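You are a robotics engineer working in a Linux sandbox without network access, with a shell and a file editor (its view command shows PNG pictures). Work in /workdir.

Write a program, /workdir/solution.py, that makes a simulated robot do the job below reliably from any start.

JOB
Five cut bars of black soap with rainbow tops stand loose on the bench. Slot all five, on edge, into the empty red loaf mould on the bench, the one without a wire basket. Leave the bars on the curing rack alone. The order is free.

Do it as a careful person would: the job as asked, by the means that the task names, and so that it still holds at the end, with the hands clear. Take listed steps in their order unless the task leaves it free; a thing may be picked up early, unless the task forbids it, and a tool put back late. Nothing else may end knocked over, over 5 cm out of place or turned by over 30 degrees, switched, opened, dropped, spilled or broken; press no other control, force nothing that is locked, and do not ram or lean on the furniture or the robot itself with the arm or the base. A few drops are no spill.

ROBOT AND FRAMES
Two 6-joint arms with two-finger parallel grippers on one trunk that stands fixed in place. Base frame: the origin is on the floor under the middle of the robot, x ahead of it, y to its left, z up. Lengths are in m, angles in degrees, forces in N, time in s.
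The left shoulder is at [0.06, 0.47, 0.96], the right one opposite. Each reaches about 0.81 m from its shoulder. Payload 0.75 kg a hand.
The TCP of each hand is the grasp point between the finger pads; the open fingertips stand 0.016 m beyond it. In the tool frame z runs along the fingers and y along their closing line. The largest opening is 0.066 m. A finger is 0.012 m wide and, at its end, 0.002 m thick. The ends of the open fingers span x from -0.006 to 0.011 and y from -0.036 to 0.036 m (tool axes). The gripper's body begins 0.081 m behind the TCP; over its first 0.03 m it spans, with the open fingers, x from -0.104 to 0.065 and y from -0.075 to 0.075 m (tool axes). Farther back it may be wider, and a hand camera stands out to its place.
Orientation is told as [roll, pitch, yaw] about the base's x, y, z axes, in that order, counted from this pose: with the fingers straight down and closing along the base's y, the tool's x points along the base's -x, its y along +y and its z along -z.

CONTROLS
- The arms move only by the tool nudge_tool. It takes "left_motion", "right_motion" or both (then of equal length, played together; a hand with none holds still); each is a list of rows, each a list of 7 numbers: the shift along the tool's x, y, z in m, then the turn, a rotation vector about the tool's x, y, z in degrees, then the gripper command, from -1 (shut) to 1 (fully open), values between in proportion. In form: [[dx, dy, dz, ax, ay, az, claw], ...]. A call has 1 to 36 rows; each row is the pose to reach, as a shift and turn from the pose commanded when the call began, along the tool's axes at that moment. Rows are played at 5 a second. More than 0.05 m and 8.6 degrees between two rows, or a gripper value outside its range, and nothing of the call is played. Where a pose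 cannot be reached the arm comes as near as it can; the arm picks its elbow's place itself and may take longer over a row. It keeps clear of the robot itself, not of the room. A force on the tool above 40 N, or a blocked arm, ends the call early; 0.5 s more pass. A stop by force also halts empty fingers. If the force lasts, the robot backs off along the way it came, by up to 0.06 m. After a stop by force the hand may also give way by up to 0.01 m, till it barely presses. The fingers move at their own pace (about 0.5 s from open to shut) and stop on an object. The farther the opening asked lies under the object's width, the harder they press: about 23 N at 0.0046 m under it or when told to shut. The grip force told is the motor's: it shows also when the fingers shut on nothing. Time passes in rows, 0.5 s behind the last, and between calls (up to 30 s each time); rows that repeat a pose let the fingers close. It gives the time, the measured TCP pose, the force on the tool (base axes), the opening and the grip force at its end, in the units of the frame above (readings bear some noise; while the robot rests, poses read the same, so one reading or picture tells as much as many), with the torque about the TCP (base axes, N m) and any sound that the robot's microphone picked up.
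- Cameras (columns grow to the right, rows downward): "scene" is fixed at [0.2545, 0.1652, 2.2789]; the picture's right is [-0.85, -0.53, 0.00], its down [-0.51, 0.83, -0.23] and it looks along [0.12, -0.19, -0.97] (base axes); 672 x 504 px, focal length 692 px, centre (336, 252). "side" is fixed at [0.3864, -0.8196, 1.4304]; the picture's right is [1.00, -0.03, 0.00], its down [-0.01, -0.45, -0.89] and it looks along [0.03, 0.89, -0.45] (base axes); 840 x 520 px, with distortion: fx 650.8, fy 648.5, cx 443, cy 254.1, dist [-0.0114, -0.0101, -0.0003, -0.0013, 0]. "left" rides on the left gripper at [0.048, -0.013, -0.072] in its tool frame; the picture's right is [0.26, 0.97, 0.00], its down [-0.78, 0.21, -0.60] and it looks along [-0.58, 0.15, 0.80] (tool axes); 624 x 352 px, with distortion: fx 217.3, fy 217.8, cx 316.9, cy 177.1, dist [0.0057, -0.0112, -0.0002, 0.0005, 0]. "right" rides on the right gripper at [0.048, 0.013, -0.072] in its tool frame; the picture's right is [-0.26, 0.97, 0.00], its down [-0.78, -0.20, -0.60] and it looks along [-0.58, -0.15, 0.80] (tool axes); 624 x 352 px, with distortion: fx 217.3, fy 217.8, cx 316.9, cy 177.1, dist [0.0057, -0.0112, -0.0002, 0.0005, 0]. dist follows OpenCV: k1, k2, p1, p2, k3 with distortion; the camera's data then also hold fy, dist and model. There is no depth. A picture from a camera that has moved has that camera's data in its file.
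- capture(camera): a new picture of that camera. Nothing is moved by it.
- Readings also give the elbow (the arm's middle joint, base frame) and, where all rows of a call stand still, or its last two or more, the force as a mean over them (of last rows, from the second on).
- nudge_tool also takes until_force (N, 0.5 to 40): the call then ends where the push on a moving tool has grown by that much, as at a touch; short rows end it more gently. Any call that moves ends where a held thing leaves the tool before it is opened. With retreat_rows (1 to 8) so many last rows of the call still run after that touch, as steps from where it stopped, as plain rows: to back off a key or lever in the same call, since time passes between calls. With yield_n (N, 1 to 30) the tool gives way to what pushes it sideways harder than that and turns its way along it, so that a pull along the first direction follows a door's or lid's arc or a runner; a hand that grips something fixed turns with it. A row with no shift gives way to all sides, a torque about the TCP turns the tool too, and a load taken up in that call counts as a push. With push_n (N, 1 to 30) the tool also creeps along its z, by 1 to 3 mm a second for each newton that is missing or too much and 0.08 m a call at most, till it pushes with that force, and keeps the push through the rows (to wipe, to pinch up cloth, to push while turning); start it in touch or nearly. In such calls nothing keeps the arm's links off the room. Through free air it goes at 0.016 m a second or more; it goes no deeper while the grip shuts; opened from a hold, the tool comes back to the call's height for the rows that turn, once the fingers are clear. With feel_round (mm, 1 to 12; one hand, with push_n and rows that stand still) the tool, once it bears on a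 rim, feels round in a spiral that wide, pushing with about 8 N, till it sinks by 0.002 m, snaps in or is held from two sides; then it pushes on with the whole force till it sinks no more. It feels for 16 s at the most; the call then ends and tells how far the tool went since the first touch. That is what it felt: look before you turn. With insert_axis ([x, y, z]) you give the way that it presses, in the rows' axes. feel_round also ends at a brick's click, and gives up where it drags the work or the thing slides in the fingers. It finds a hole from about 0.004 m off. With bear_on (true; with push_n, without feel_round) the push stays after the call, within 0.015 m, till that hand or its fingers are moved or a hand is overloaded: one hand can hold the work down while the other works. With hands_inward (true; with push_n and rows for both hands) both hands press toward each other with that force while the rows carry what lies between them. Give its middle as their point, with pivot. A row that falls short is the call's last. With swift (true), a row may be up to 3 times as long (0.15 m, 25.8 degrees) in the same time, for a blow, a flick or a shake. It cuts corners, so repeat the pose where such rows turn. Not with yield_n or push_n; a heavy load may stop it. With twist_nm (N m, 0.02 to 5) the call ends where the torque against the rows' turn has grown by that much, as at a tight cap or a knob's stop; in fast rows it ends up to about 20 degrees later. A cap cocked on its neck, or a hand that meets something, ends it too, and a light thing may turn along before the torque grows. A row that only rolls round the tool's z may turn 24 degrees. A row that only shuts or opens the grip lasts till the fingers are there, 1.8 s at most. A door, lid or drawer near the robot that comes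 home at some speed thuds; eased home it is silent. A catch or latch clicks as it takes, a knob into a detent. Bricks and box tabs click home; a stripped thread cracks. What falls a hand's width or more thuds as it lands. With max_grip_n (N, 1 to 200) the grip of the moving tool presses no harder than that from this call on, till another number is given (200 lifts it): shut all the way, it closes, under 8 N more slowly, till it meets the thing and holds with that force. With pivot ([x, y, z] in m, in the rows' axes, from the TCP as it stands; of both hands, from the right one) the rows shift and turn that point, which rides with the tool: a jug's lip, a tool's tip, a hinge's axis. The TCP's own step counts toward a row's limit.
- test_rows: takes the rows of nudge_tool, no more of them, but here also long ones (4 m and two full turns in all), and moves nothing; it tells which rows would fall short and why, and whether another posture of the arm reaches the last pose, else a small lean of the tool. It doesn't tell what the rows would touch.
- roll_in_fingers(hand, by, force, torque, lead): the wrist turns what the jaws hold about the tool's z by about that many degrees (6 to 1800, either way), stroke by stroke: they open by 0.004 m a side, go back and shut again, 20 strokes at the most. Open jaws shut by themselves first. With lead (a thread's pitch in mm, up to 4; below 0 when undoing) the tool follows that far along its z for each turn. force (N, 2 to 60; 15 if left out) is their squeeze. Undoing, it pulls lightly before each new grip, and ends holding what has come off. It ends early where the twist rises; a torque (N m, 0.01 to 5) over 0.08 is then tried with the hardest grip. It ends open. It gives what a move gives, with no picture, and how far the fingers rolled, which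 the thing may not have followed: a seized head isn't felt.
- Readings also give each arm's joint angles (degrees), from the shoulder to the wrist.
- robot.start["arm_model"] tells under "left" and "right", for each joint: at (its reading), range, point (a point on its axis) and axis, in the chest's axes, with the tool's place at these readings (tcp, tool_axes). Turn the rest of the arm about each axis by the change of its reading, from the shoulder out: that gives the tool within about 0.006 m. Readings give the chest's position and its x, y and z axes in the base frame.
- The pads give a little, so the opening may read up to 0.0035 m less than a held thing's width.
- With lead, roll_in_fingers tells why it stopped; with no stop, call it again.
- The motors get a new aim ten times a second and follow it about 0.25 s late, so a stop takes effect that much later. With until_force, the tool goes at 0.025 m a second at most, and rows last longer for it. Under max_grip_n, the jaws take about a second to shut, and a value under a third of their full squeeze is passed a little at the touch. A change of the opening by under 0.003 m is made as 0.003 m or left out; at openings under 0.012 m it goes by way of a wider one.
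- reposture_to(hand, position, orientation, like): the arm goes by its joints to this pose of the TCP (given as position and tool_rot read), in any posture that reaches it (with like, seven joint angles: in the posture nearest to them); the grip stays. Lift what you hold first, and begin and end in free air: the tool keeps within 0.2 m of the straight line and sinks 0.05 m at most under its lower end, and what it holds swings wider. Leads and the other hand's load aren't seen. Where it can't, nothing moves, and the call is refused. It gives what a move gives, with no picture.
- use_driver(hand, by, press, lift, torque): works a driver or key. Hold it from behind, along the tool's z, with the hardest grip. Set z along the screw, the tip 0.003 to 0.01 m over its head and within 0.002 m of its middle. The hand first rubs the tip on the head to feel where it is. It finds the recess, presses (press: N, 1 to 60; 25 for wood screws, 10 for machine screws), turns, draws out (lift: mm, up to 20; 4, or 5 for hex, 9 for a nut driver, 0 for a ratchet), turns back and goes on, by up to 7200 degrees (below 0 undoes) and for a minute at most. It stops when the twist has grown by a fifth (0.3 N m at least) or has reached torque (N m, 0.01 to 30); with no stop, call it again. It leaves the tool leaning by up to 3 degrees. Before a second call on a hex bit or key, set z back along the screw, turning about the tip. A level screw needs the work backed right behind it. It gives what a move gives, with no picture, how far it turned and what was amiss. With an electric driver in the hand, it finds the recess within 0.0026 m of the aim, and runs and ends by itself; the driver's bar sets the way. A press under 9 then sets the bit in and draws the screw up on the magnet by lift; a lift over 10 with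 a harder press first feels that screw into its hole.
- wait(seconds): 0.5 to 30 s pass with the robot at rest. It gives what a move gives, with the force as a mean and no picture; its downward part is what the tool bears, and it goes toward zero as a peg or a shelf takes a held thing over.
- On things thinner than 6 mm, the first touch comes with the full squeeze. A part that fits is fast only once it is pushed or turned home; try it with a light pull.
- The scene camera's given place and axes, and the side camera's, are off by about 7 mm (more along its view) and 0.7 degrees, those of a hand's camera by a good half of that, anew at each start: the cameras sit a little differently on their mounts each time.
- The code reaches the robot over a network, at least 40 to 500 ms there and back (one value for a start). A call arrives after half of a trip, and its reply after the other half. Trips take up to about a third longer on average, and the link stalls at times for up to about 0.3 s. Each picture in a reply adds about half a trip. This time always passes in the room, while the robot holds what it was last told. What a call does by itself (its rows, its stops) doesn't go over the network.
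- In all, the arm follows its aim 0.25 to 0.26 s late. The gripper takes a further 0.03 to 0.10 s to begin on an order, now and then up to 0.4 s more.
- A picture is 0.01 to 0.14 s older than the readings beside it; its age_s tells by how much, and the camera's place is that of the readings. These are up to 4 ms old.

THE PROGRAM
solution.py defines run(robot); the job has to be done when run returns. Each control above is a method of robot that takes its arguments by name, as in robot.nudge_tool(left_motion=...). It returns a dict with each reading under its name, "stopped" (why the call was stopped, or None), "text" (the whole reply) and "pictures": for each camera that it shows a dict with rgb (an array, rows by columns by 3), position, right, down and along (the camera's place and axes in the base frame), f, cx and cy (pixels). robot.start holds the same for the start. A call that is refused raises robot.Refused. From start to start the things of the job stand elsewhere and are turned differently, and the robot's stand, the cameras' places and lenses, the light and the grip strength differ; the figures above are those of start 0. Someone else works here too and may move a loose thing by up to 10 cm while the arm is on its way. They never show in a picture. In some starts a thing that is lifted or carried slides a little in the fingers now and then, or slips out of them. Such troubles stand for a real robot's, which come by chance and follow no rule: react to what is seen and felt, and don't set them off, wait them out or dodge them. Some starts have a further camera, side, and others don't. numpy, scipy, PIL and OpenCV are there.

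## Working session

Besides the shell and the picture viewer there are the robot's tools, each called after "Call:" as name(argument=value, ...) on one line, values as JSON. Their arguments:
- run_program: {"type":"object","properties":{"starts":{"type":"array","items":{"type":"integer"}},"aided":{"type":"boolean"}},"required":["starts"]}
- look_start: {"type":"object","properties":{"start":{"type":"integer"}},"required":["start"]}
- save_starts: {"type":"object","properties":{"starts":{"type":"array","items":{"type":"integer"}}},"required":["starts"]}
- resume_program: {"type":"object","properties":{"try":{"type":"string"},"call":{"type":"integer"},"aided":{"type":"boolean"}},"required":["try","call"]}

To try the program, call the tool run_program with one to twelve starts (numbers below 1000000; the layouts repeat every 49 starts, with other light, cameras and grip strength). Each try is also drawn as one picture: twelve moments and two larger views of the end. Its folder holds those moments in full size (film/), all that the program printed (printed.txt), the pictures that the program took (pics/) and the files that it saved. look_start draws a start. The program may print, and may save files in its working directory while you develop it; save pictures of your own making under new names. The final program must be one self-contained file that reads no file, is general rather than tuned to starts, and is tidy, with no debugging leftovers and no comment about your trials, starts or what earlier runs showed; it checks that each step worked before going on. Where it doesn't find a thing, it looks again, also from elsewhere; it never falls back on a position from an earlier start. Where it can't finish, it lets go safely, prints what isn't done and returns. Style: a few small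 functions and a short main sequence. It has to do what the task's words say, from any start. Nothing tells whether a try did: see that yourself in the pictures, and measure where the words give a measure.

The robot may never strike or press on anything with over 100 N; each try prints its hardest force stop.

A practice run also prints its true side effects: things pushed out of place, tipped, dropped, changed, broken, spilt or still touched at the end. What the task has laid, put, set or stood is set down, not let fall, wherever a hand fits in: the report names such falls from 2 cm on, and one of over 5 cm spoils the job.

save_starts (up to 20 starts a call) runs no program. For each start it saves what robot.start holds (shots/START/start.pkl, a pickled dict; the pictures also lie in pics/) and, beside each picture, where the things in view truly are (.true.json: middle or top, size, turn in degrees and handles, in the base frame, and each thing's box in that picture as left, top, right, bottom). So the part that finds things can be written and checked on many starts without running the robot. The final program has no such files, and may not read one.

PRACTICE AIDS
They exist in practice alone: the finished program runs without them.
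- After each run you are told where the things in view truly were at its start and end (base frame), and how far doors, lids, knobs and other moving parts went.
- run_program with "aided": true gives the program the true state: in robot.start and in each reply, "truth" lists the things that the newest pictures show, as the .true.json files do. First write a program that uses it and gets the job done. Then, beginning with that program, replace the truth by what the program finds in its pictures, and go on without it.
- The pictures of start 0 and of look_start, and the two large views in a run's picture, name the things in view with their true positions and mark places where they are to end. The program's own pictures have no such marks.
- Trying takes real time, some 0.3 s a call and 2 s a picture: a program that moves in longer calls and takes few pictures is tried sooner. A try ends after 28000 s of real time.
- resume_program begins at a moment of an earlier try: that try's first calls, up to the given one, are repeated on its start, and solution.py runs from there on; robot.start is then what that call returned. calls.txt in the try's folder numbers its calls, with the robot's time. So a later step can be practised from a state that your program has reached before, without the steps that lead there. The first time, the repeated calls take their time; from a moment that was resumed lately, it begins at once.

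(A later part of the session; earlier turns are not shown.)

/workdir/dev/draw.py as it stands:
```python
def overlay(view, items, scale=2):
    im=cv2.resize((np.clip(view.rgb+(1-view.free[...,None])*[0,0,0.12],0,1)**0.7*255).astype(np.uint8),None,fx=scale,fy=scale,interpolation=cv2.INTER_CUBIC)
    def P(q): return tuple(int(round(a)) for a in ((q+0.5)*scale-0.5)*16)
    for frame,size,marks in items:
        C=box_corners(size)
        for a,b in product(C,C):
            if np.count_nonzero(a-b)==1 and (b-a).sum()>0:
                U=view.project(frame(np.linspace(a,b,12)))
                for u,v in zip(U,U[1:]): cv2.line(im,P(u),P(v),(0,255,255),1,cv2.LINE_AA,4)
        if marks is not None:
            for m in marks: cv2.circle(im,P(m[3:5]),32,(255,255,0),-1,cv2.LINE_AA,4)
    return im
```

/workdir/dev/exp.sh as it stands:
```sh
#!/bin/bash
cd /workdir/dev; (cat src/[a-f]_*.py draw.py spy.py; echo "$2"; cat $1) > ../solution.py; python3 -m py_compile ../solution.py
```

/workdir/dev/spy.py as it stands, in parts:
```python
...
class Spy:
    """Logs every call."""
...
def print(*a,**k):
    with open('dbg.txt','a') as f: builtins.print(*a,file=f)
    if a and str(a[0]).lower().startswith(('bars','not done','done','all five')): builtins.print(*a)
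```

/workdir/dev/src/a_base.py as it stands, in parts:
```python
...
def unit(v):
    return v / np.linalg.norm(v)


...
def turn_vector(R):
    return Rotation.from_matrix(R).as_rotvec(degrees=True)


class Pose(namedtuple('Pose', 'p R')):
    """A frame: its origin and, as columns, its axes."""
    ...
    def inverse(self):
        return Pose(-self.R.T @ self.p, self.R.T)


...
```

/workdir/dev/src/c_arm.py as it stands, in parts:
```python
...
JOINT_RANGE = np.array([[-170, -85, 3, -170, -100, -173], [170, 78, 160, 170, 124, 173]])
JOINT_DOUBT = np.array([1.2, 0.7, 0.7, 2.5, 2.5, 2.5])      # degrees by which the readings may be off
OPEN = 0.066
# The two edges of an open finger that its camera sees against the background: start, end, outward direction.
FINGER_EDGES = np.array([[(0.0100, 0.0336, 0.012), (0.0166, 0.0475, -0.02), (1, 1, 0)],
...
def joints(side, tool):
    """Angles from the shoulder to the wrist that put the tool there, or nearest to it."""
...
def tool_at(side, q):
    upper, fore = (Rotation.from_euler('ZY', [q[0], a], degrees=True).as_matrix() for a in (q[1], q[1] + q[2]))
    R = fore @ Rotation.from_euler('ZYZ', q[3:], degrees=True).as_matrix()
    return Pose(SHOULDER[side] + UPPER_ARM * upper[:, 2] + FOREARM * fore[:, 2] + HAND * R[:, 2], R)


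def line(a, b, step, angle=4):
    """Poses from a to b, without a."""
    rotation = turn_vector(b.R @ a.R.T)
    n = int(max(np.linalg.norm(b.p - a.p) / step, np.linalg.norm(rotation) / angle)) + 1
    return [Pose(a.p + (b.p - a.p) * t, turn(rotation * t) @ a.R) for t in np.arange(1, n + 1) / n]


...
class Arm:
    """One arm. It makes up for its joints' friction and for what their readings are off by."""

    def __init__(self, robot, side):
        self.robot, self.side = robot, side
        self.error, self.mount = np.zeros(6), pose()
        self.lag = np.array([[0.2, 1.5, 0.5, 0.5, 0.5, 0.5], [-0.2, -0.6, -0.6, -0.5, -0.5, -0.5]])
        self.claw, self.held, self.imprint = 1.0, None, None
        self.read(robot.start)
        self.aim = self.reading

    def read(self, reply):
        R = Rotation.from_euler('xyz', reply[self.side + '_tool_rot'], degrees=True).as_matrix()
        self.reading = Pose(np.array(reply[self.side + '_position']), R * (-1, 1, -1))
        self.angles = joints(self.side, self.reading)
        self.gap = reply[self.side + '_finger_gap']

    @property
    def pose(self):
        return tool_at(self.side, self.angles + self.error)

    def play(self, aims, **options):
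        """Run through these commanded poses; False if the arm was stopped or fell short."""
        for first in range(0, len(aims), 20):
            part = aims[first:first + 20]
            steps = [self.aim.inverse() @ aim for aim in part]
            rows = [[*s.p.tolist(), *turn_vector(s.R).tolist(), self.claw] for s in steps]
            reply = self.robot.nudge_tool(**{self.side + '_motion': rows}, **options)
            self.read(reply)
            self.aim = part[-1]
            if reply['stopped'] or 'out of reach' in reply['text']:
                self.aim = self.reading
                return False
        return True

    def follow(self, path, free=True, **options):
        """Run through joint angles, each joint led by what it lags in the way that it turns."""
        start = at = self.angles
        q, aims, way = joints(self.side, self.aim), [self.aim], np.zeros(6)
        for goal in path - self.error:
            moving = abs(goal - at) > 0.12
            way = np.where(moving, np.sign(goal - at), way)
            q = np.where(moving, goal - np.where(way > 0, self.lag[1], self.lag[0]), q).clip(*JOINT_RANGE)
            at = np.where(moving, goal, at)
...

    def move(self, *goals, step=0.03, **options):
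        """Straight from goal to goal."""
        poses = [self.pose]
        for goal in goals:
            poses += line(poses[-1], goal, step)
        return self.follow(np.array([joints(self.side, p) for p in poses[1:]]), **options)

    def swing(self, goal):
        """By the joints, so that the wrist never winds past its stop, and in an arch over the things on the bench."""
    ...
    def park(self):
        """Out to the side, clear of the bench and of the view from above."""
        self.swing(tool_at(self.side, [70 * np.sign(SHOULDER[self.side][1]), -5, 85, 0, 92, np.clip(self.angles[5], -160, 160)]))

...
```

```bash
cd /workdir/dev; python3 - <<'E'
import pickle,numpy as np
np.set_printoptions(suppress=True,linewidth=200,sign=' ',floatmode='fixed')
out=pickle.load(open('/workdir/runs/021_start1/lag.pkl','rb'))
for c0,c,q0,q,ok,F in out[:36]+out[36:44]:
    print('cmd',np.round(c-c0,1),'mv',np.round(q-q0,1),'lag',np.round(q-c,2),'' if ok else 'BAD',int(np.linalg.norm(F)))
E
```

```text
cmd [ -9.80000000  13.50000000 -14.90000000  20.00000000 -19.20000000 -19.60000000] mv [ -9.50000000  13.50000000 -13.60000000  19.50000000 -19.30000000 -19.40000000] lag [ 0.26000000  0.07000000  1.33000000 -0.47000000 -0.01000000  0.21000000]  24
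cmd [-2.80000000  0.90000000  1.30000000  2.50000000 -1.20000000 -1.60000000] mv [-3.00000000  0.80000000  0.50000000  2.60000000 -1.30000000 -1.90000000] lag [ 0.14000000 -0.09000000  0.60000000 -0.35000000 -0.11000000 -0.01000000]  4
cmd [ 1.90000000 -3.30000000 -0.40000000 -1.10000000  1.60000000  2.90000000] mv [ 1.60000000 -0.50000000 -0.40000000 -0.70000000  1.90000000  2.60000000] lag [-0.15000000  2.67000000  0.56000000  0.10000000  0.13000000 -0.30000000]  9
cmd [ 1.80000000  0.90000000  2.00000000 -4.20000000 -2.60000000  0.40000000] mv [ 1.60000000  0.00000000  1.10000000 -4.10000000 -2.20000000  0.50000000] lag [-0.34000000  1.81000000 -0.33000000  0.27000000  0.55000000 -0.25000000]  21
cmd [ 0.70000000  1.10000000 -1.10000000  0.60000000  0.30000000  1.10000000] mv [ 0.90000000 -0.10000000  0.10000000  0.10000000 -0.10000000  1.00000000] lag [-0.14000000  0.64000000  0.82000000 -0.21000000  0.13000000 -0.41000000]  17
cmd [-1.70000000 -1.60000000  0.70000000  4.10000000  2.60000000 -5.30000000] mv [-1.70000000 -0.10000000  0.10000000  4.20000000  2.20000000 -4.70000000] lag [-0.06000000  2.14000000  0.22000000 -0.11000000 -0.31000000  0.12000000]  18
cmd [ 0.60000000  4.40000000 -0.50000000  0.60000000 -0.20000000  4.90000000] mv [ 0.50000000  2.80000000 -0.60000000  0.40000000  0.50000000  4.90000000] lag [-0.20000000  0.56000000  0.08000000 -0.27000000  0.43000000  0.11000000]  23
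cmd [-3.00000000 -5.10000000 -3.50000000 -3.20000000 -0.60000000 -0.50000000] mv [-2.40000000 -2.70000000 -3.20000000 -3.00000000 -0.70000000 -0.10000000] lag [ 0.39000000  2.99000000  0.31000000 -0.07000000  0.36000000  0.48000000]  7
cmd [ 3.10000000  3.10000000  1.90000000  1.30000000  0.50000000 -1.40000000] mv [ 2.70000000  0.50000000  1.50000000  1.10000000 -0.00000000 -1.80000000] lag [-0.04000000  0.34000000 -0.13000000 -0.33000000 -0.19000000  0.17000000]  9
cmd [ 0.50000000  0.50000000  0.50000000  0.50000000  0.50000000  0.50000000] mv [ 0.40000000  0.60000000  0.30000000  0.60000000  0.80000000  0.30000000] lag [-0.12000000  0.46000000 -0.35000000 -0.18000000  0.08000000 -0.05000000]  3
cmd [ 0.50000000  0.50000000  0.50000000  0.50000000  0.50000000  0.50000000] mv [ 0.60000000  0.10000000  1.00000000  0.20000000  0.10000000  0.30000000] lag [ 0.01000000  0.10000000  0.17000000 -0.52000000 -0.30000000 -0.28000000]  7
cmd [ 0.50000000  0.50000000  0.50000000  0.50000000  0.50000000  0.50000000] mv [ 0.20000000  0.60000000  0.30000000  0.90000000  0.60000000  0.60000000] lag [-0.28000000  0.15000000 -0.05000000 -0.13000000 -0.16000000 -0.21000000]  4
cmd [ 0.50000000  0.50000000  0.50000000  0.50000000  0.50000000  0.50000000] mv [ 0.60000000  0.50000000  0.40000000  0.10000000  0.80000000  0.40000000] lag [-0.13000000  0.19000000 -0.14000000 -0.54000000  0.10000000 -0.34000000]  7
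cmd [-0.70000000 -0.70000000 -0.70000000 -0.70000000 -0.70000000 -0.70000000] mv [-0.40000000  0.10000000  0.10000000 -0.40000000 -0.40000000 -0.00000000] lag [ 0.15000000  0.95000000  0.67000000 -0.19000000  0.44000000  0.36000000]  13
cmd [-0.70000000 -0.70000000 -0.70000000 -0.70000000 -0.70000000 -0.70000000] mv [-0.80000000  0.00000000 -0.60000000 -0.60000000 -0.60000000 -0.90000000] lag [ 0.09000000  1.66000000  0.75000000 -0.13000000  0.52000000  0.18000000]  11
cmd [-0.70000000 -0.70000000 -0.70000000 -0.70000000 -0.70000000 -0.70000000] mv [-0.70000000 -0.10000000 -0.20000000 -0.50000000 -1.30000000 -0.70000000] lag [ 0.13000000  2.27000000  1.26000000  0.09000000 -0.10000000  0.18000000]  4
cmd [-0.70000000 -0.70000000 -0.70000000 -0.70000000 -0.70000000 -0.70000000] mv [-0.60000000 -0.10000000 -1.50000000 -0.80000000 -0.20000000 -0.40000000] lag [ 0.25000000  2.84000000  0.47000000 -0.03000000  0.41000000  0.53000000]  6
cmd [-0.70000000 -0.70000000 -0.70000000 -0.70000000 -0.70000000 -0.70000000] mv [-0.60000000 -1.00000000 -0.40000000 -0.90000000 -0.90000000 -0.70000000] lag [ 0.37000000  2.55000000  0.80000000 -0.25000000  0.24000000  0.56000000]  7
cmd [-29.00000000 -24.00000000  41.00000000 -39.00000000  -4.00000000   1.00000000] mv [-29.10000000 -24.70000000  40.20000000 -38.30000000  -4.00000000   0.60000000] lag [ 0.22000000  1.85000000 -0.00000000  0.48000000  0.20000000  0.15000000]  18
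cmd [-0.60000000  1.90000000 -2.40000000  2.90000000  0.50000000 -1.40000000] mv [-0.50000000 -0.10000000 -1.10000000  2.30000000 -0.10000000 -1.00000000] lag [ 0.39000000 -0.16000000  1.30000000 -0.14000000 -0.30000000  0.56000000]  16
cmd [ 0.60000000  0.10000000  5.20000000 -5.40000000  2.20000000  3.40000000] mv [ 0.20000000  0.50000000  3.60000000 -5.00000000  2.40000000  2.60000000] lag [-0.02000000  0.24000000 -0.32000000  0.27000000 -0.07000000 -0.28000000]  6
cmd [-2.40000000 -2.20000000 -0.30000000  3.00000000 -1.50000000 -2.90000000] mv [-2.10000000 -0.80000000  0.20000000  2.50000000 -1.30000000 -2.40000000] lag [ 0.27000000  1.70000000  0.14000000 -0.21000000  0.15000000  0.24000000]  13
cmd [ 2.50000000  1.00000000 -1.20000000 -0.80000000  0.80000000 -0.20000000] mv [ 2.00000000 -0.00000000 -0.80000000 -0.30000000  0.80000000 -0.40000000] lag [-0.21000000  0.68000000  0.59000000  0.35000000  0.13000000  0.03000000]  13
cmd [-2.60000000  1.10000000  1.20000000  1.30000000 -3.50000000  0.60000000] mv [-2.30000000  0.60000000  0.20000000  0.90000000 -3.40000000  0.20000000] lag [ 0.10000000  0.16000000 -0.38000000 -0.09000000  0.31000000 -0.32000000]  8
cmd [ 2.80000000 -1.10000000 -4.70000000 -3.10000000  1.20000000 -0.50000000] mv [ 2.50000000  0.00000000 -3.40000000 -2.70000000  0.70000000  0.10000000] lag [-0.20000000  1.32000000  0.97000000  0.31000000 -0.24000000  0.33000000]  9
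cmd [-2.00000000 -3.30000000  0.10000000  3.20000000  1.70000000  0.00000000] mv [-1.60000000 -2.90000000 -0.10000000  2.80000000  1.80000000 -0.30000000] lag [ 0.13000000  1.74000000  0.72000000 -0.05000000 -0.14000000  0.02000000]  7
cmd [ 2.30000000  3.00000000  2.70000000 -0.60000000 -0.80000000  1.60000000] mv [ 2.10000000  1.30000000  1.60000000 -0.30000000 -0.20000000  1.50000000] lag [-0.02000000 -0.01000000 -0.34000000  0.24000000  0.54000000 -0.09000000]  8
cmd [ 0.50000000  0.50000000  0.50000000  0.50000000  0.50000000  0.50000000] mv [ 0.30000000  0.60000000  0.60000000  0.40000000 -0.10000000  0.30000000] lag [-0.22000000  0.05000000 -0.22000000  0.12000000 -0.03000000 -0.33000000]  4
cmd [ 0.50000000  0.50000000  0.50000000  0.50000000  0.50000000  0.50000000] mv [ 0.50000000  0.60000000  0.40000000  0.60000000  0.80000000  0.60000000] lag [-0.22000000  0.19000000 -0.35000000  0.18000000  0.28000000 -0.23000000]  4
cmd [ 0.50000000  0.50000000  0.50000000  0.50000000  0.50000000  0.50000000] mv [ 0.70000000 -0.10000000  1.00000000  0.40000000  0.00000000  0.40000000] lag [-0.05000000 -0.40000000  0.12000000  0.07000000 -0.19000000 -0.37000000]  6
cmd [ 0.50000000  0.50000000  0.50000000  0.50000000  0.50000000  0.50000000] mv [ 0.40000000  0.70000000  0.40000000  0.70000000  0.60000000  0.70000000] lag [-0.11000000 -0.18000000 -0.01000000  0.30000000 -0.13000000 -0.12000000]  4
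cmd [-0.70000000 -0.70000000 -0.70000000 -0.70000000 -0.70000000 -0.70000000] mv [-0.50000000  0.00000000  0.00000000 -0.80000000 -0.30000000 -0.40000000] lag [ 0.14000000  0.55000000  0.70000000  0.17000000  0.31000000  0.20000000]  6
cmd [-0.70000000 -0.70000000 -0.70000000 -0.70000000 -0.70000000 -0.70000000] mv [-0.80000000 -0.00000000 -0.70000000 -0.40000000 -0.70000000 -1.00000000] lag [-0.00000000  1.21000000  0.71000000  0.44000000  0.29000000 -0.06000000]  4
cmd [-0.70000000 -0.70000000 -0.70000000 -0.70000000 -0.70000000 -0.70000000] mv [-0.40000000 -0.20000000 -0.30000000 -1.00000000 -0.80000000 -0.00000000] lag [ 0.26000000  1.73000000  1.16000000  0.18000000  0.17000000  0.61000000]  8
cmd [-0.70000000 -0.70000000 -0.70000000 -0.70000000 -0.70000000 -0.70000000] mv [-1.00000000 -0.70000000 -0.90000000 -0.40000000 -0.60000000 -1.30000000] lag [-0.02000000  1.69000000  0.92000000  0.45000000  0.24000000 -0.01000000]  7
cmd [-0.70000000 -0.70000000 -0.70000000 -0.70000000 -0.70000000 -0.70000000] mv [-0.60000000 -0.60000000 -0.90000000 -0.80000000 -0.30000000 -0.80000000] lag [ 0.12000000  1.82000000  0.75000000  0.38000000  0.62000000 -0.14000000]  7
cmd [ 21.00000000  38.00000000 -56.00000000   1.00000000   1.00000000  11.00000000] mv [ 20.90000000  35.90000000 -54.80000000   0.70000000  -0.00000000  11.10000000] lag [-0.02000000 -0.30000000  1.93000000  0.05000000 -0.43000000 -0.05000000]  16
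cmd [-0.90000000 -0.90000000 -1.70000000 -2.90000000 -2.30000000 -2.40000000] mv [-0.80000000  0.10000000 -1.40000000 -2.50000000 -2.20000000 -1.80000000] lag [ 0.16000000  0.72000000  2.22000000  0.45000000 -0.29000000  0.52000000]  19
cmd [ 3.00000000  2.40000000  2.00000000  4.40000000  1.70000000  2.80000000] mv [ 2.80000000  1.70000000  0.60000000  3.90000000  1.80000000  2.30000000] lag [-0.09000000 -0.06000000  0.88000000 -0.03000000 -0.19000000  0.03000000]  11
cmd [ 0.20000000  0.10000000 -0.70000000  1.40000000  1.80000000 -1.30000000] mv [ 0.20000000  0.50000000 -0.80000000  1.30000000  2.10000000 -1.20000000] lag [-0.12000000  0.33000000  0.80000000 -0.16000000  0.02000000  0.16000000]  31
cmd [-1.70000000 -0.40000000  1.10000000 -5.40000000 -0.00000000  3.80000000] mv [-1.60000000  0.10000000  0.20000000 -4.70000000  0.00000000  3.20000000] lag [ 0.01000000  0.83000000 -0.11000000  0.60000000  0.10000000 -0.46000000]  5
cmd [-1.50000000  0.00000000  2.10000000  3.10000000  1.80000000 -0.60000000] mv [-1.30000000 -0.00000000  2.50000000  2.40000000  1.40000000  0.10000000] lag [ 0.16000000  0.78000000  0.28000000 -0.13000000 -0.30000000  0.29000000]  15
cmd [ 2.10000000 -2.70000000 -2.80000000  0.90000000 -0.00000000 -3.10000000] mv [ 1.90000000 -0.60000000 -2.40000000  0.90000000  0.30000000 -3.20000000] lag [-0.02000000  2.83000000  0.67000000 -0.16000000  0.06000000  0.22000000]  10
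cmd [ 1.60000000  1.60000000  0.90000000 -4.50000000 -2.10000000 -1.70000000] mv [ 1.50000000 -0.10000000  0.00000000 -4.00000000 -1.60000000 -1.90000000] lag [-0.10000000  1.14000000 -0.15000000  0.35000000  0.56000000 -0.03000000]  5
```

```bash
cd /workdir/dev; cat > x_lag.py <<'E'
def run(robot):
    robot=Spy(robot); rng=np.random.default_rng(1); out=[]
    s='right'; arm=Arm(robot,s); Arm(robot,'left').park()
    r=robot.last
    arm.read(robot.reposture_to(hand=s,position=r[s+'_position'],orientation=r[s+'_tool_rot'],like=r[s+'_joint angles']))
    def go(q,step=3):
        q0=arm.angles; c0=joints(s,arm.aim); n=int(abs(q-c0).max()/step)+2
        aims=[arm.aim]
        for t in np.linspace(0,1,n+1)[1:]: aims+=line(aims[-1],tool_at(s,c0+(q-c0)*t),0.045,8)
        ok=arm.play(aims[1:]+aims[-1:]); out.append((c0,q,q0,arm.angles,ok,robot.last[s+'_contact_force'],step))
        if not ok:
            r=robot.last
            arm.read(robot.reposture_to(hand=s,position=r[s+'_position'],orientation=r[s+'_tool_rot'],like=r[s+'_joint angles']))
            arm.aim=Pose(np.array(r[s+'_position']),arm.aim.R)
    n=0
    while n<14:
        base=np.array([rng.uniform(0,50),rng.uniform(-8,48),rng.uniform(26,100),rng.uniform(-35,35),rng.uniform(55,105),rng.uniform(-40,40)])
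        P=tool_at(s,base)
        if not(1.09<P.p[2]<1.2 and P.R[2,2]<-0.6 and P.p[0]<0.6): continue
        n+=1; go(base,5); sg=rng.choice([-1,1],6)
        for k in range(6):
            step=(3,0.7)[k//2%2]
            go(base+sg*(-1)**k*rng.uniform(0.5,1.5,6)*[1,2.6,1.8,1,1,1],step)
    pickle.dump(out,open('lag.pkl','wb'))
E
./exp.sh x_lag.py ""; cat > rp.txt <<'E'
E
```

```text
(no output)
```

Call:
run_program(starts=[1,3,0,22], aided=true)

```text
start 1: the program ran to its end; ended at 237 s after 101 calls; force stops 0; side effects: none; picture: runs/022_start1/film.png
truly, at the start (base frame, m): bar of rainbow soap middle [0.371, 0.224, 0.936], turned 75.0 degrees; spare mould top [0.435, -0.05, 0.906], turned 0.0 degrees; bar of rainbow soap middle [0.333, -0.36, 0.936], turned 120.0 degrees; bar of rainbow soap middle [0.481, 0.127, 0.936], turned -99.0 degrees; bar of rainbow soap middle [0.39, -0.166, 0.936], turned 61.0 degrees; bar of rainbow soap middle [0.535, -0.258, 0.936], turned 59.0 degrees; empty loaf mould middle [0.435, -0.05, 0.947], turned 0.0 degrees; pink spatula spoon middle [0.612, 0.208, 0.904], turned -47.0 degrees
truly, at the end (base frame, m): bar of rainbow soap middle [0.371, 0.224, 0.936], turned 75.0 degrees; spare mould top [0.435, -0.05, 0.906], turned 0.0 degrees; bar of rainbow soap middle [0.333, -0.36, 0.936], turned 120.0 degrees; bar of rainbow soap middle [0.481, 0.127, 0.936], turned -99.0 degrees; bar of rainbow soap middle [0.39, -0.166, 0.936], turned 61.0 degrees; bar of rainbow soap middle [0.535, -0.258, 0.936], turned 59.0 degrees; empty loaf mould middle [0.435, -0.05, 0.947], turned 0.0 degrees; batch card middle [0.355, 0.945, 0.9], turned 0.0 degrees; cup of green batter middle [0.72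, -0.375, 0.95], turned -80.0 degrees; rubber stamp middle [0.49, 0.945, 0.939], turned -90.0 degrees
truly, parts that move: key of the stick blender slides from 0 (shut) to 3 (open) mm: -0 at the start, -0 to -0 on the way, -0 at the end; dial turns from 0 (shut) to 355 (open) degrees: 0 at the start, 0 to 0 on the way, 0 at the end; top left drawer unit drawer slides from 0 (shut) to 475 (open) mm: 0 at the start, 0 to 0 on the way, 0 at the end; microwave door turns from 0 (shut) to 100 (open) degrees: 0 at the start, 0 to 0 on the way, 0 at the end; top right drawer unit drawer slides from 0 (shut) to 475 (open) mm: 0 at the start, 0 to 0 on the way, 0 at the end

start 3: the program ran to its end; ended at 211 s after 101 calls; force stops 0; side effects: none; picture: runs/022_start3/film.png
truly, at the start (base frame, m): bar of rainbow soap middle [0.289, 0.259, 0.936], turned 170.0 degrees; spare mould top [0.352, 0.002, 0.906], turned 165.0 degrees; bar of rainbow soap middle [0.28, -0.293, 0.936], turned 117.0 degrees; bar of rainbow soap middle [0.392, 0.218, 0.936], turned -116.0 degrees; bar of rainbow soap middle [0.375, -0.299, 0.936], turned -118.0 degrees; bar of rainbow soap middle [0.481, -0.242, 0.936], turned -133.0 degrees; empty loaf mould middle [0.352, 0.002, 0.947], turned 165.0 degrees; pink spatula spoon middle [0.562, 0.258, 0.904], turned -47.0 degrees
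truly, at the end (base frame, m): bar of rainbow soap middle [0.289, 0.259, 0.936], turned 170.0 degrees; spare mould top [0.352, 0.002, 0.906], turned 165.0 degrees; bar of rainbow soap middle [0.28, -0.293, 0.936], turned 117.0 degrees; bar of rainbow soap middle [0.392, 0.218, 0.936], turned -116.0 degrees; bar of rainbow soap middle [0.375, -0.299, 0.936], turned -118.0 degrees; bar of rainbow soap middle [0.481, -0.242, 0.936], turned -133.0 degrees; empty loaf mould middle [0.352, 0.002, 0.947], turned 165.0 degrees; cup of green batter middle [0.67, -0.325, 0.95], turned -80.0 degrees; key of the stick blender middle [0.545, 0.71, 1.208], slid to -0.0 (shut 0.0, open 0.003); teal spatula spoon middle [0.63, -0.425, 0.904], turned 6.0 degrees; swirl stick middle [0.63, -0.475, 0.903], turned 1.0 degrees; stick blender middle [0.57, 0.71, 1.07], turned -90.0 degrees; rubber stamp middle [0.44, 0.995, 0.939], turned -90.0 degrees; empty mixing cup middle [0.57, -0.575, 0.95], turned -90.0 degrees
truly, parts that move: kitchen scale tare button slides from 0 (shut) to 2 (open) mm: -0 at the start, -0 to -0 on the way, -0 at the end; microwave door turns from 0 (shut) to 100 (open) degrees: 0 at the start, 0 to 0 on the way, 0 at the end; key of the stick blender slides from 0 (shut) to 3 (open) mm: -0 at the start, -0 to -0 on the way, -0 at the end

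start 0: the program ran to its end; ended at 221 s after 101 calls; force stops 0; side effects: none; picture: runs/022_start0/film.png
truly, at the start (base frame, m): bar of rainbow soap middle [0.428, 0.269, 0.936], turned 47.0 degrees; spare mould top [0.499, -0.043, 0.906], turned -177.0 degrees; bar of rainbow soap middle [0.425, -0.18, 0.936], turned -57.0 degrees; bar of rainbow soap middle [0.432, 0.138, 0.936], turned 50.0 degrees; bar of rainbow soap middle [0.441, -0.327, 0.936], turned -154.0 degrees; bar of rainbow soap middle [0.578, -0.286, 0.936], turned 17.0 degrees; empty loaf mould middle [0.499, -0.043, 0.947], turned -177.0 degrees
truly, at the end (base frame, m): bar of rainbow soap middle [0.428, 0.269, 0.936], turned 47.0 degrees; spare mould top [0.499, -0.043, 0.906], turned -177.0 degrees; bar of rainbow soap middle [0.425, -0.18, 0.936], turned -57.0 degrees; bar of rainbow soap middle [0.432, 0.138, 0.936], turned 50.0 degrees; bar of rainbow soap middle [0.441, -0.327, 0.936], turned -154.0 degrees; bar of rainbow soap middle [0.578, -0.286, 0.936], turned 17.0 degrees; empty loaf mould middle [0.499, -0.043, 0.947], turned -177.0 degrees; batch card middle [0.455, 0.945, 0.9], turned 0.0 degrees
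truly, parts that move: key of the stick blender slides from 0 (shut) to 3 (open) mm: -0 at the start, -0 to -0 on the way, -0 at the end; top left drawer unit drawer slides from 0 (shut) to 475 (open) mm: 0 at the start, 0 to 0 on the way, 0 at the end; top right drawer unit drawer slides from 0 (shut) to 475 (open) mm: 0 at the start, 0 to 0 on the way, 0 at the end

start 22: the program ran to its end; ended at 231 s after 101 calls; force stops 0; side effects: none; picture: runs/022_start22/film.png
truly, at the start (base frame, m): bar of rainbow soap middle [0.341, 0.165, 0.936], turned -17.0 degrees; spare mould top [0.329, -0.012, 0.906], turned -180.0 degrees; bar of rainbow soap middle [0.288, -0.218, 0.936], turned -65.0 degrees; bar of rainbow soap middle [0.477, 0.128, 0.936], turned 166.0 degrees; bar of rainbow soap middle [0.315, -0.112, 0.936], turned -19.0 degrees; bar of rainbow soap middle [0.427, -0.262, 0.936], turned 26.0 degrees; empty loaf mould middle [0.329, -0.012, 0.947], turned -180.0 degrees; pink spatula spoon middle [0.562, 0.258, 0.904], turned -47.0 degrees; cup of green batter middle [0.67, -0.325, 0.95], turned -80.0 degrees
truly, at the end (base frame, m): bar of rainbow soap middle [0.341, 0.165, 0.936], turned -17.0 degrees; spare mould top [0.329, -0.012, 0.906], turned -180.0 degrees; bar of rainbow soap middle [0.288, -0.218, 0.936], turned -65.0 degrees; bar of rainbow soap middle [0.477, 0.128, 0.936], turned 166.0 degrees; bar of rainbow soap middle [0.315, -0.112, 0.936], turned -19.0 degrees; bar of rainbow soap middle [0.427, -0.262, 0.936], turned 26.0 degrees; empty loaf mould middle [0.329, -0.012, 0.947], turned -180.0 degrees; batch card middle [0.305, 0.995, 0.9], turned 0.0 degrees; cup of green batter middle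 [0.67, -0.325, 0.95], turned -80.0 degrees; teal spatula spoon middle [0.63, -0.425, 0.904], turned 6.0 degrees; key of the stick blender middle [0.545, 0.71, 1.208], slid to -0.0 (shut 0.0, open 0.003); swirl stick middle [0.63, -0.475, 0.903], turned 1.0 degrees; stick blender middle [0.57, 0.71, 1.07], turned -90.0 degrees; rubber stamp middle [0.44, 0.995, 0.939], turned -90.0 degrees; empty mixing cup middle [0.57, -0.575, 0.95], turned -90.0 degrees
truly, parts that move: key of the stick blender slides from 0 (shut) to 3 (open) mm: -0 at the start, -0 to -0 on the way, -0 at the end; dial turns from 0 (shut) to 355 (open) degrees: 0 at the start, 0 to 0 on the way, 0 at the end; kitchen scale tare button slides from 0 (shut) to 2 (open) mm: -0 at the start, -0 to -0 on the way, -0 at the end; microwave door turns from 0 (shut) to 100 (open) degrees: 0 at the start, 0 to 0 on the way, 0 at the end
```

```bash
cd /workdir/dev; rm rp.txt; cat > t_lag.py <<'E'
import pickle,numpy as np,cv2,glob
fs=sorted(glob.glob('/workdir/runs/022_*/lag.pkl'))
W,H=230,220
im=np.full((H*len(fs),W*6,3),255,np.uint8)
for a,f in enumerate(fs):
    D=pickle.load(open(f,'rb'))
    for j in range(6):
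        ox,oy=j*W,a*H; sc=30 if j in(1,2) else 80
        cv2.rectangle(im,(ox,oy),(ox+W,oy+H),(0,0,0))
        for y in range(-1,5 if j in(1,2) else 2): cv2.line(im,(ox,int(oy+H*.6-y*sc)),(ox+W,int(oy+H*.6-y*sc)),(220,220,220) if y else (120,120,120))
        for c0,c,q0,q1,ok,F,step in D:
            mv=q1[j]-q0[j]; lag=q1[j]-c[j]
            if abs(mv)<0.3 or not ok: continue
            q=np.radians(q1); hand=np.sin(q[1]+q[2])*np.cos(q[4])+np.cos(q[1]+q[2])*np.sin(q[4])*np.cos(q[3])
            x={1:(np.sin(q[1])+0.7*np.sin(q[1]+q[2])+0.2*hand)/1.7,2:(np.sin(q[1]+q[2])+0.3*hand-0.8)*2.5,4:0.5+hand/2,3:0.5+q[3]/1.3}.get(j,np.log10(abs(mv))/3+0.25)
            cv2.circle(im,(int(ox+20+x*190),int(oy+H*.6-lag*sc)),2 if step>1 else 3,(255,0,0) if mv>0 else (0,0,255),-1 if step>1 else 1)
        cv2.putText(im,'%s j%d'%(f.split('/')[3],j),(ox+3,oy+12),0,0.4,(0,0,0))
cv2.imwrite('/tmp/z.png',im[:,:,::-1])
E
python3 t_lag.py
```

```text
(no output)
```

View /tmp/z.png

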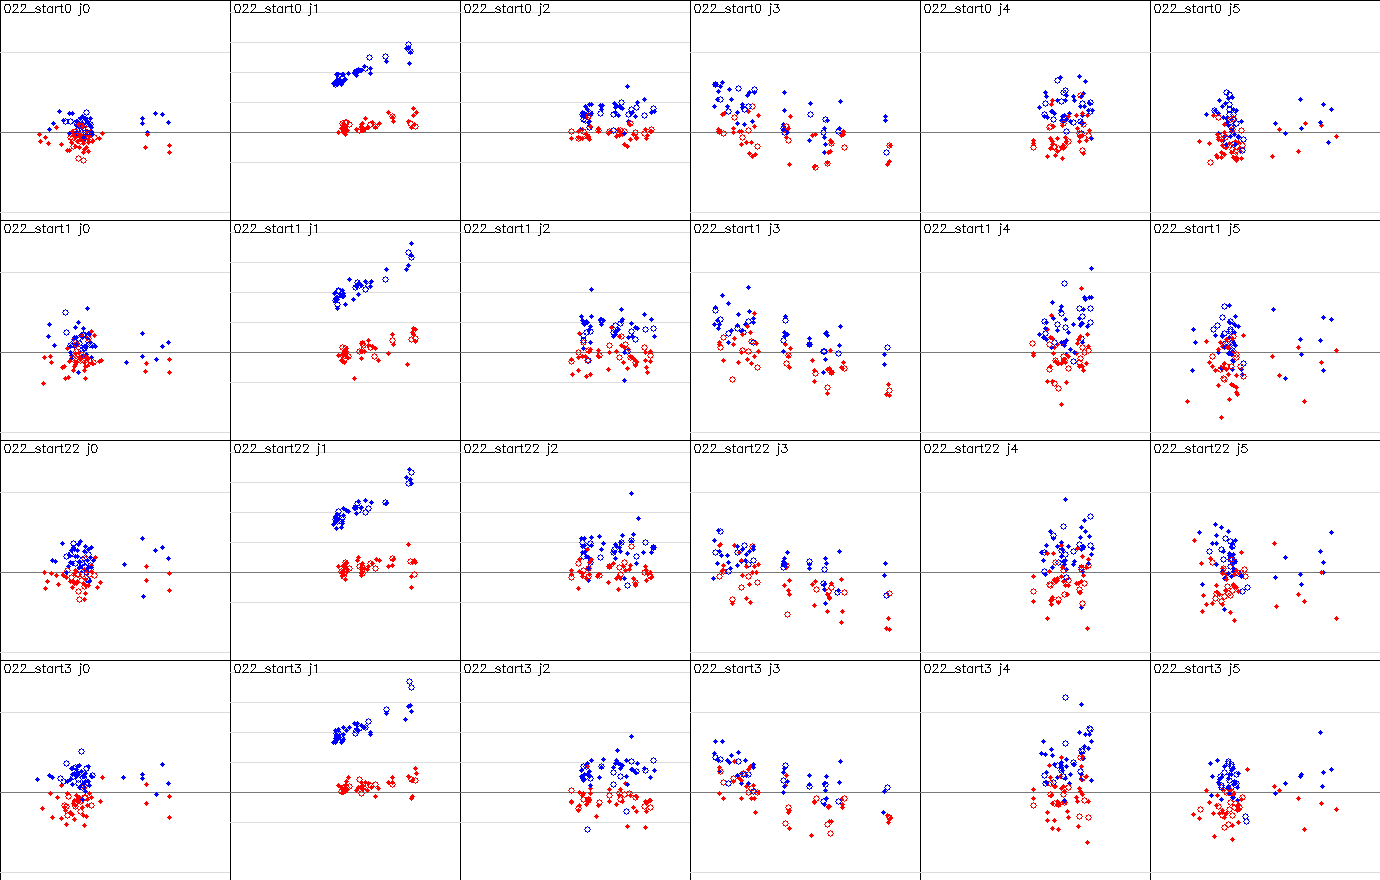

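```bash
cd /workdir/dev; cat > t_lag2.py <<'E'
import pickle,glob
exec(''.join(open('/workdir/dev/'+f).read() for f in ('src/a_base.py','src/b_vision.py','src/c_arm.py')))
np.set_printoptions(suppress=True,linewidth=200,precision=2)
fs=sorted(glob.glob('/workdir/runs/022_*/lag.pkl')); Ds=[pickle.load(open(f,'rb')) for f in fs]
def feats(qd):
    q=np.radians(qd); hand=np.sin(q[1]+q[2])*np.cos(q[4])+np.cos(q[1]+q[2])*np.sin(q[4])*np.cos(q[3])
    h4=np.cos(q[1]+q[2])*np.sin(q[4])+np.sin(q[1]+q[2])*np.cos(q[4])*np.cos(q[3])
    return [[1],[1,np.sin(q[1]),hand],[1,hand],[1,np.sin(q[3])*np.sin(q[4])],[1,h4],[1]]
C={}
for j in range(6):
    for sg in (-1,1):
        A=[];b=[];g=[]
        for a,D in enumerate(Ds):
            for c0,c,q0,q1,ok,F,step in D:
                if (q1[j]-q0[j])*sg>0.3: A.append(feats(q1)[j]); b.append(q1[j]-c[j]); g.append(a)
        A,b,g=map(np.array,(A,b,g)); x=np.linalg.lstsq(A,b,rcond=None)[0]; C[j,sg]=x; r=b-A@x
        print(j,sg,x,'mean',np.array([r[g==a].mean() for a in range(4)]),'sd',np.array([r[g==a].std() for a in range(4)]))
for D in Ds:
    R=[];E=[]
    for c0,c,q0,q1,ok,F,step in D:
        r=np.array([q1[j]-c[j]-C[j,1 if c[j]>c0[j] else -1]@feats(q1)[j] for j in range(6)]); R.append(r)
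        a,b=tool_at('right',q1),tool_at('right',q1-r); E.append(np.r_[(a.p-b.p)*1e3,turn_vector(a.R@b.R.T)])
    R=np.array(R);E=np.array(E); R-=R.mean(0)
    print('cart sd',E.std(0),'lag1 corr',(R[1:]*R[:-1]).mean(0)/R.var(0))
print(np.corrcoef(R.T))
E
python3 t_lag2.py
```

```text
0 -1 [0.14] mean [-0.05 -0.02  0.02  0.05] sd [0.09 0.15 0.14 0.1 ]
0 1 [-0.11] mean [ 0.    0.01  0.02 -0.04] sd [0.1  0.14 0.11 0.13]
1 -1 [1.57 1.75 0.47] mean [-0.1   0.06  0.01  0.03] sd [0.15 0.18 0.17 0.22]
1 1 [ 0.03  0.51 -0.06] mean [ 0.07 -0.08 -0.01  0.03] sd [0.14 0.26 0.22 0.18]
2 -1 [ 0.78 -0.19] mean [-0.06  0.03  0.06 -0.03] sd [0.28 0.45 0.48 0.45]
2 1 [-0.05 -0.19] mean [ 0.07 -0.01  0.1  -0.17] sd [0.19 0.36 0.28 0.33]
3 -1 [ 0.12 -0.45] mean [ 0.04  0.05 -0.09  0.  ] sd [0.17 0.16 0.15 0.14]
3 1 [-0.16 -0.48] mean [ 0.02  0.01 -0.05  0.02] sd [0.17 0.16 0.19 0.17]
4 -1 [0.21 0.34] mean [-0.03  0.01 -0.07  0.08] sd [0.19 0.22 0.22 0.24]
4 1 [-0.14  0.22] mean [ 0.02  0.02 -0.05  0.01] sd [0.18 0.23 0.21 0.24]
5 -1 [0.14] mean [-0.01 -0.01  0.01  0.  ] sd [0.19 0.23 0.23 0.18]
5 1 [-0.16] mean [ 0.03 -0.02  0.01 -0.02] sd [0.16 0.24 0.23 0.17]
cart sd [0.55 0.48 1.68 0.18 0.22 0.13] lag1 corr [-0.07 -0.06 -0.23 -0.06  0.05  0.06]
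cart sd [0.97 0.95 1.59 0.17 0.23 0.13] lag1 corr [0.13 0.4  0.23 0.23 0.18 0.3 ]
cart sd [0.76 0.81 1.98 0.2  0.21 0.16] lag1 corr [ 0.17 -0.05 -0.04  0.11  0.05  0.16]
cart sd [0.74 0.81 1.52 0.14 0.2  0.14] lag1 corr [-0.01  0.03 -0.07  0.08 -0.15  0.17]
[[ 1.   -0.02  0.05 -0.56  0.08  0.43]
 [-0.02  1.   -0.74  0.12  0.65 -0.27]
 [ 0.05 -0.74  1.   -0.1  -0.8   0.41]
 [-0.56  0.12 -0.1   1.    0.04 -0.55]
 [ 0.08  0.65 -0.8   0.04  1.   -0.17]
 [ 0.43 -0.27  0.41 -0.55 -0.17  1.  ]]
```

```bash
cd /workdir/dev; cat > t_lag3.py <<'E'
import pickle,glob
exec(''.join(open('/workdir/dev/'+f).read() for f in ('src/a_base.py','src/b_vision.py','src/c_arm.py')))
np.set_printoptions(suppress=True,linewidth=200,precision=2)
for run in ('013_start1','013_start3'):
  log=pickle.load(open('/workdir/runs/%s/log.pkl'%run,'rb'))
  for s in ('right','left'):
    E=[]
    for n,k,r in log:
        if n=='nudge_tool' and s+'_motion' in k:
            R=Rotation.from_euler('xyz',r[s+'_tool_rot'],degrees=True).as_matrix()*(-1,1,-1); q=joints(s,Pose(np.array(r[s+'_position']),R))
            a=np.delete(r[s+'_joint angles'],2); sg=1 if s=='right' else -1
            E.append(q-a*[sg,1,1,sg,1,sg])
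    E=np.array(E); print(run,s,len(E),np.median(E,0),E.std(0))
fs=sorted(glob.glob('/workdir/runs/022_*/lag.pkl')); Ds=[pickle.load(open(f,'rb')) for f in fs]
def levers(q,l):
    h=lambda q: tool_at('right',q)(Z*-l)[2]
    return np.array([h(q)-h(q+d) for d in np.eye(6)])*57.3
rows=[d for D in Ds for d in D]
for l in (0.0,0.1,0.15):
  L=np.array([levers(d[3],l) for d in rows]); lag=np.array([d[3]-d[1] for d in rows]); mv=np.array([d[3]-d[2] for d in rows]); w=np.sign([d[1]-d[0] for d in rows])
  P=np.zeros_like(lag)
  for j in range(6):
    A=np.c_[np.ones(len(L)),L[:,j],-w[:,j],-w[:,j]*abs(L[:,j])]; use=[1,1,1,j==1] if j in (1,2) else [0,j in(3,4),1,0]
    A=A*use; x=np.linalg.lstsq(A,lag[:,j],rcond=None)[0]; P[:,j]=A@x
    if l==0.1: print(j,x)
  E=np.array([(tool_at('right',d[3]).p-tool_at('right',d[1]+p).p)*1e3 for d,p in zip(rows,P)]); print(l,E.std(0), np.percentile(abs(E),95,axis=0))
E
python3 t_lag3.py
```

```text
013_start1 right 257 [ -0.01  11.22 -11.22   0.03  -0.02   0.04] [0.04 0.05 0.07 0.06 0.06 0.06]
013_start1 left 25 [ -0.01  11.22 -11.21   0.02   0.    -0.06] [0.04 0.05 0.08 0.05 0.08 0.05]
013_start3 right 65 [ -0.    11.23 -11.24  -0.     0.02   0.03] [0.04 0.04 0.07 0.06 0.06 0.06]
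013_start3 left 76 [ -0.    11.24 -11.23   0.01   0.01  -0.05] [0.04 0.04 0.06 0.05 0.06 0.05]
0.0 [0.79 0.78 1.71] [1.57 1.64 3.39]
0 [0.   0.   0.12 0.  ]
1 [-0.38  3.77  0.1   2.22]
2 [0.16 0.45 0.41 0.  ]
3 [0.   4.51 0.14 0.  ]
4 [0.   3.74 0.19 0.  ]
5 [0.   0.   0.16 0.  ]
0.1 [0.78 0.78 1.63] [1.57 1.58 3.47]
0.15 [0.8  0.79 1.58] [1.6  1.61 3.19]
```

```bash
cd /workdir/dev; cp -r src src_v2; python3 - <<'E'
import re
s=open('src/c_arm.py').read()
s=s.replace('''OPEN = 0.066
''','''FRICTION = np.array([0.12, 0.1, 0.41, 0.14, 0.19, 0.16])     # degrees by which a joint trails its command
SAG = np.array([0, 3.8, 1.0, 4.5, 3.7, 0])                  # and sinks, for each metre of the hand's leverage
OPEN = 0.066
''')
s=s.replace('''def line(a, b, step, angle=4):''','''def lag(side, q, way):
    """How far from their commands the joints come to rest after turning this way."""
    heights = np.array([tool_at(side, q + d)(Z * -0.1)[2] for d in np.eye(7, 6)])
    lever = np.degrees(heights[6] - heights[:6])
    shoulder = np.eye(6)[1]
    return SAG * lever - 0.38 * shoulder - way * (FRICTION + 2.2 * shoulder * abs(lever))


def line(a, b, step, angle=4):''')
a=s.index('    def __init__(self, robot, side):'); b=s.index('    def move(self')
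s=s[:a]+'''    def __init__(self, robot, side):
        self.robot, self.side = robot, side
        self.error, self.mount = np.zeros(6), pose()
        self.claw, self.held, self.imprint = 1.0, None, None
        self.bias, self.way = np.zeros(6), np.zeros(6)
        self.rest(robot.start)

    def read(self, reply):
        R = Rotation.from_euler('xyz', reply[self.side + '_tool_rot'], degrees=True).as_matrix()
        self.reading = Pose(np.array(reply[self.side + '_position']), R * (-1, 1, -1))
        self.angles = joints(self.side, self.reading)
        self.gap = reply[self.side + '_finger_gap']

    def rest(self, reply):
        """Command the arm to where it is, so that the pose from which its rows count is known."""
        self.read(reply)
        self.aim = self.reading
        try:
            self.read(self.robot.reposture_to(hand=self.side, position=reply[self.side + '_position'],
                                              orientation=reply[self.side + '_tool_rot'],
                                              like=reply[self.side + '_joint angles']))
        except self.robot.Refused as e:
            print('   REFUSED', e)  #D
            pass

    @property
    def pose(self):
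        return tool_at(self.side, self.angles + self.error)

    def play(self, aims, **options):
        """Run through these commanded poses; False if the arm was stopped or fell short."""
        for first in range(0, len(aims), 20):
            part = aims[first:first + 20]
            steps = [self.aim.inverse() @ aim for aim in part]
            rows = [[*s.p.tolist(), *turn_vector(s.R).tolist(), self.claw] for s in steps]
            reply = self.robot.nudge_tool(**{self.side + '_motion': rows}, **options)
            if reply['stopped'] or 'out of reach' in reply['text']:
                self.rest(reply)
                return False
            self.read(reply)
            self.aim = part[-1]
        return True

    def follow(self, path, learn=0.3):
        """Run through joint angles, each joint led by what it lags in the way that it turns."""
        at, aims = self.angles, [self.aim]
        for goal in path - self.error:
            moving = abs(goal - at) > 0.1
            self.way, at = np.where(moving, np.sign(goal - at), self.way), np.where(moving, goal, at)
            command = (at - lag(self.side, at, self.way) - self.bias).clip(*JOINT_RANGE)
            aims += line(aims[-1], tool_at(self.side, command), 0.045, 8)
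        done = self.play(aims[1:] + aims[-1:])
        if done:
            self.bias += learn * np.clip(self.angles - at, -1, 1)
        return done

'''+s[b:]
open('src/c_arm.py','w').write(s)
E
cat > x_settle.py <<'E'
def run(robot):
    robot=Spy(robot); rng=np.random.default_rng(1); out=[]
    s='right'; arm=Arm(robot,s); Arm(robot,'left').park()
    n=0
    while n<10:
        base=np.array([rng.uniform(0,50),rng.uniform(10,45),rng.uniform(30,80),rng.uniform(-35,35),rng.uniform(55,105),rng.uniform(-40,40)])
        P=tool_at(s,base)
        if not(1.1<P.p[2]<1.2 and P.R[2,2]<-0.6 and P.p[0]<0.6): continue
        n+=1; arm.swing(P+Z*0.01); E=[]; gain=(0.3,0.7)[n%2]
        for k in range(4):
            arm.move(P,step=0.005,learn=gain); E.append(arm.pose(Z*0.05)-P(Z*0.05))
        for k in range(4):
            P=P+unit(rng.normal(size=3))*0.008
            arm.move(P,step=0.003,learn=0); E.append(arm.pose(Z*0.05)-P(Z*0.05))
        out.append((gain,np.array(E)*1e3))
    pickle.dump(out,open('lag.pkl','wb'))
E
./exp.sh x_settle.py ""
```

```text
(no output)
```

Call:
run_program(starts=[1,3], aided=true)

```text
start 1: the program ran to its end; ended at 171 s after 94 calls; force stops 0; side effects: none; picture: runs/023_start1/film.png
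truly, at the start (base frame, m): bar of rainbow soap middle [0.371, 0.224, 0.936], turned 75.0 degrees; spare mould top [0.435, -0.05, 0.906], turned 0.0 degrees; bar of rainbow soap middle [0.333, -0.36, 0.936], turned 120.0 degrees; bar of rainbow soap middle [0.481, 0.127, 0.936], turned -99.0 degrees; bar of rainbow soap middle [0.39, -0.166, 0.936], turned 61.0 degrees; bar of rainbow soap middle [0.535, -0.258, 0.936], turned 59.0 degrees; empty loaf mould middle [0.435, -0.05, 0.947], turned 0.0 degrees; pink spatula spoon middle [0.612, 0.208, 0.904], turned -47.0 degrees
truly, at the end (base frame, m): bar of rainbow soap middle [0.371, 0.224, 0.936], turned 75.0 degrees; spare mould top [0.435, -0.05, 0.906], turned 0.0 degrees; bar of rainbow soap middle [0.333, -0.36, 0.936], turned 120.0 degrees; bar of rainbow soap middle [0.481, 0.127, 0.936], turned -99.0 degrees; bar of rainbow soap middle [0.39, -0.166, 0.936], turned 61.0 degrees; bar of rainbow soap middle [0.535, -0.258, 0.936], turned 59.0 degrees; cup of green batter middle [0.72, -0.375, 0.95], turned -80.0 degrees; empty loaf mould middle [0.435, -0.05, 0.947], turned 0.0 degrees; teal spatula spoon middle [0.68, -0.475, 0.904], turned 6.0 degrees; wire basket middle [0.764, -0.048, 0.957], turned -79.0 degrees; rainbow soap loaf middle [0.765, -0.05, 0.952]; loaf mould middle [0.765, -0.05, 0.953], turned -79.0 degrees; teaspoon middle [0.82, -0.315, 0.907], turned -10.0 degrees; swirl stick middle [0.68, -0.525, 0.903], turned 1.0 degrees; lid middle [0.88, -0.41, 1.008], turned -100.0 degrees; batch card middle [0.355, 0.945, 0.9], turned 0.0 degrees
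truly, parts that move: key of the stick blender slides from 0 (shut) to 3 (open) mm: -0 at the start, -0 to -0 on the way, -0 at the end; dial turns from 0 (shut) to 355 (open) degrees: 0 at the start, 0 to 0 on the way, 0 at the end; top left drawer unit drawer slides from 0 (shut) to 475 (open) mm: 0 at the start, 0 to 0 on the way, 0 at the end

start 3: the program ran to its end; ended at 147 s after 94 calls; force stops 0; side effects: none; picture: runs/023_start3/film.png
truly, at the start (base frame, m): bar of rainbow soap middle [0.289, 0.259, 0.936], turned 170.0 degrees; spare mould top [0.352, 0.002, 0.906], turned 165.0 degrees; bar of rainbow soap middle [0.28, -0.293, 0.936], turned 117.0 degrees; bar of rainbow soap middle [0.392, 0.218, 0.936], turned -116.0 degrees; bar of rainbow soap middle [0.375, -0.299, 0.936], turned -118.0 degrees; bar of rainbow soap middle [0.481, -0.242, 0.936], turned -133.0 degrees; empty loaf mould middle [0.352, 0.002, 0.947], turned 165.0 degrees; pink spatula spoon middle [0.562, 0.258, 0.904], turned -47.0 degrees
truly, at the end (base frame, m): bar of rainbow soap middle [0.289, 0.259, 0.936], turned 170.0 degrees; spare mould top [0.352, 0.002, 0.906], turned 165.0 degrees; bar of rainbow soap middle [0.28, -0.293, 0.936], turned 117.0 degrees; bar of rainbow soap middle [0.392, 0.218, 0.936], turned -116.0 degrees; bar of rainbow soap middle [0.375, -0.299, 0.936], turned -118.0 degrees; bar of rainbow soap middle [0.481, -0.242, 0.936], turned -133.0 degrees; cup of green batter middle [0.67, -0.325, 0.95], turned -80.0 degrees; teal spatula spoon middle [0.63, -0.425, 0.904], turned 6.0 degrees; lid middle [0.83, -0.36, 1.008], turned -100.0 degrees; swirl stick middle [0.63, -0.475, 0.903], turned 1.0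 degrees; teaspoon middle [0.77, -0.265, 0.907], turned -10.0 degrees; bottle of patchouli oil middle [0.83, -0.36, 0.956], turned -100.0 degrees; wire basket middle [0.714, 0.002, 0.957], turned -79.0 degrees; rainbow soap loaf middle [0.715, -0.001, 0.952]; loaf mould middle [0.715, 0.0, 0.953], turned -79.0 degrees; empty mixing cup middle [0.57, -0.575, 0.95], turned -90.0 degrees
truly, parts that move: kitchen scale tare button slides from 0 (shut) to 2 (open) mm: -0 at the start, -0 to -0 on the way, -0 at the end; microwave door turns from 0 (shut) to 100 (open) degrees: 0 at the start, 0 to 0 on the way, 0 at the end
```

```bash
cd /workdir/dev; python3 - <<'E'
import pickle,glob,numpy as np
np.set_printoptions(suppress=True,linewidth=200,precision=1)
for f in sorted(glob.glob('/workdir/runs/023_*/lag.pkl')):
    D=pickle.load(open(f,'rb'))
    for g in (0.3,0.7):
        E=np.array([e for k,e in D if k==g]); print(f[14:25],g,'xy',np.sqrt((E[:,:,:2]**2).mean((0,2))),'z',np.sqrt((E[:,:,2]**2).mean(0)))
E
```

```text
023_start1/ 0.3 xy [0.9 0.8 0.8 0.5 0.7 1.2 1.  0.7] z [1.9 1.6 1.6 1.5 1.2 0.9 0.8 0.9]
023_start1/ 0.7 xy [0.7 0.5 0.6 1.  1.  1.2 0.9 0.6] z [1.  0.7 1.4 1.6 1.5 1.5 1.8 1.6]
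023_start3/ 0.3 xy [0.7 0.6 0.5 0.7 0.7 0.9 0.6 1. ] z [1.8 1.  0.6 1.5 0.9 0.8 1.6 1.8]
023_start3/ 0.7 xy [0.5 0.8 0.9 1.  1.1 0.9 0.7 1.2] z [0.9 1.1 1.9 1.5 0.9 0.6 0.5 1.2]
```

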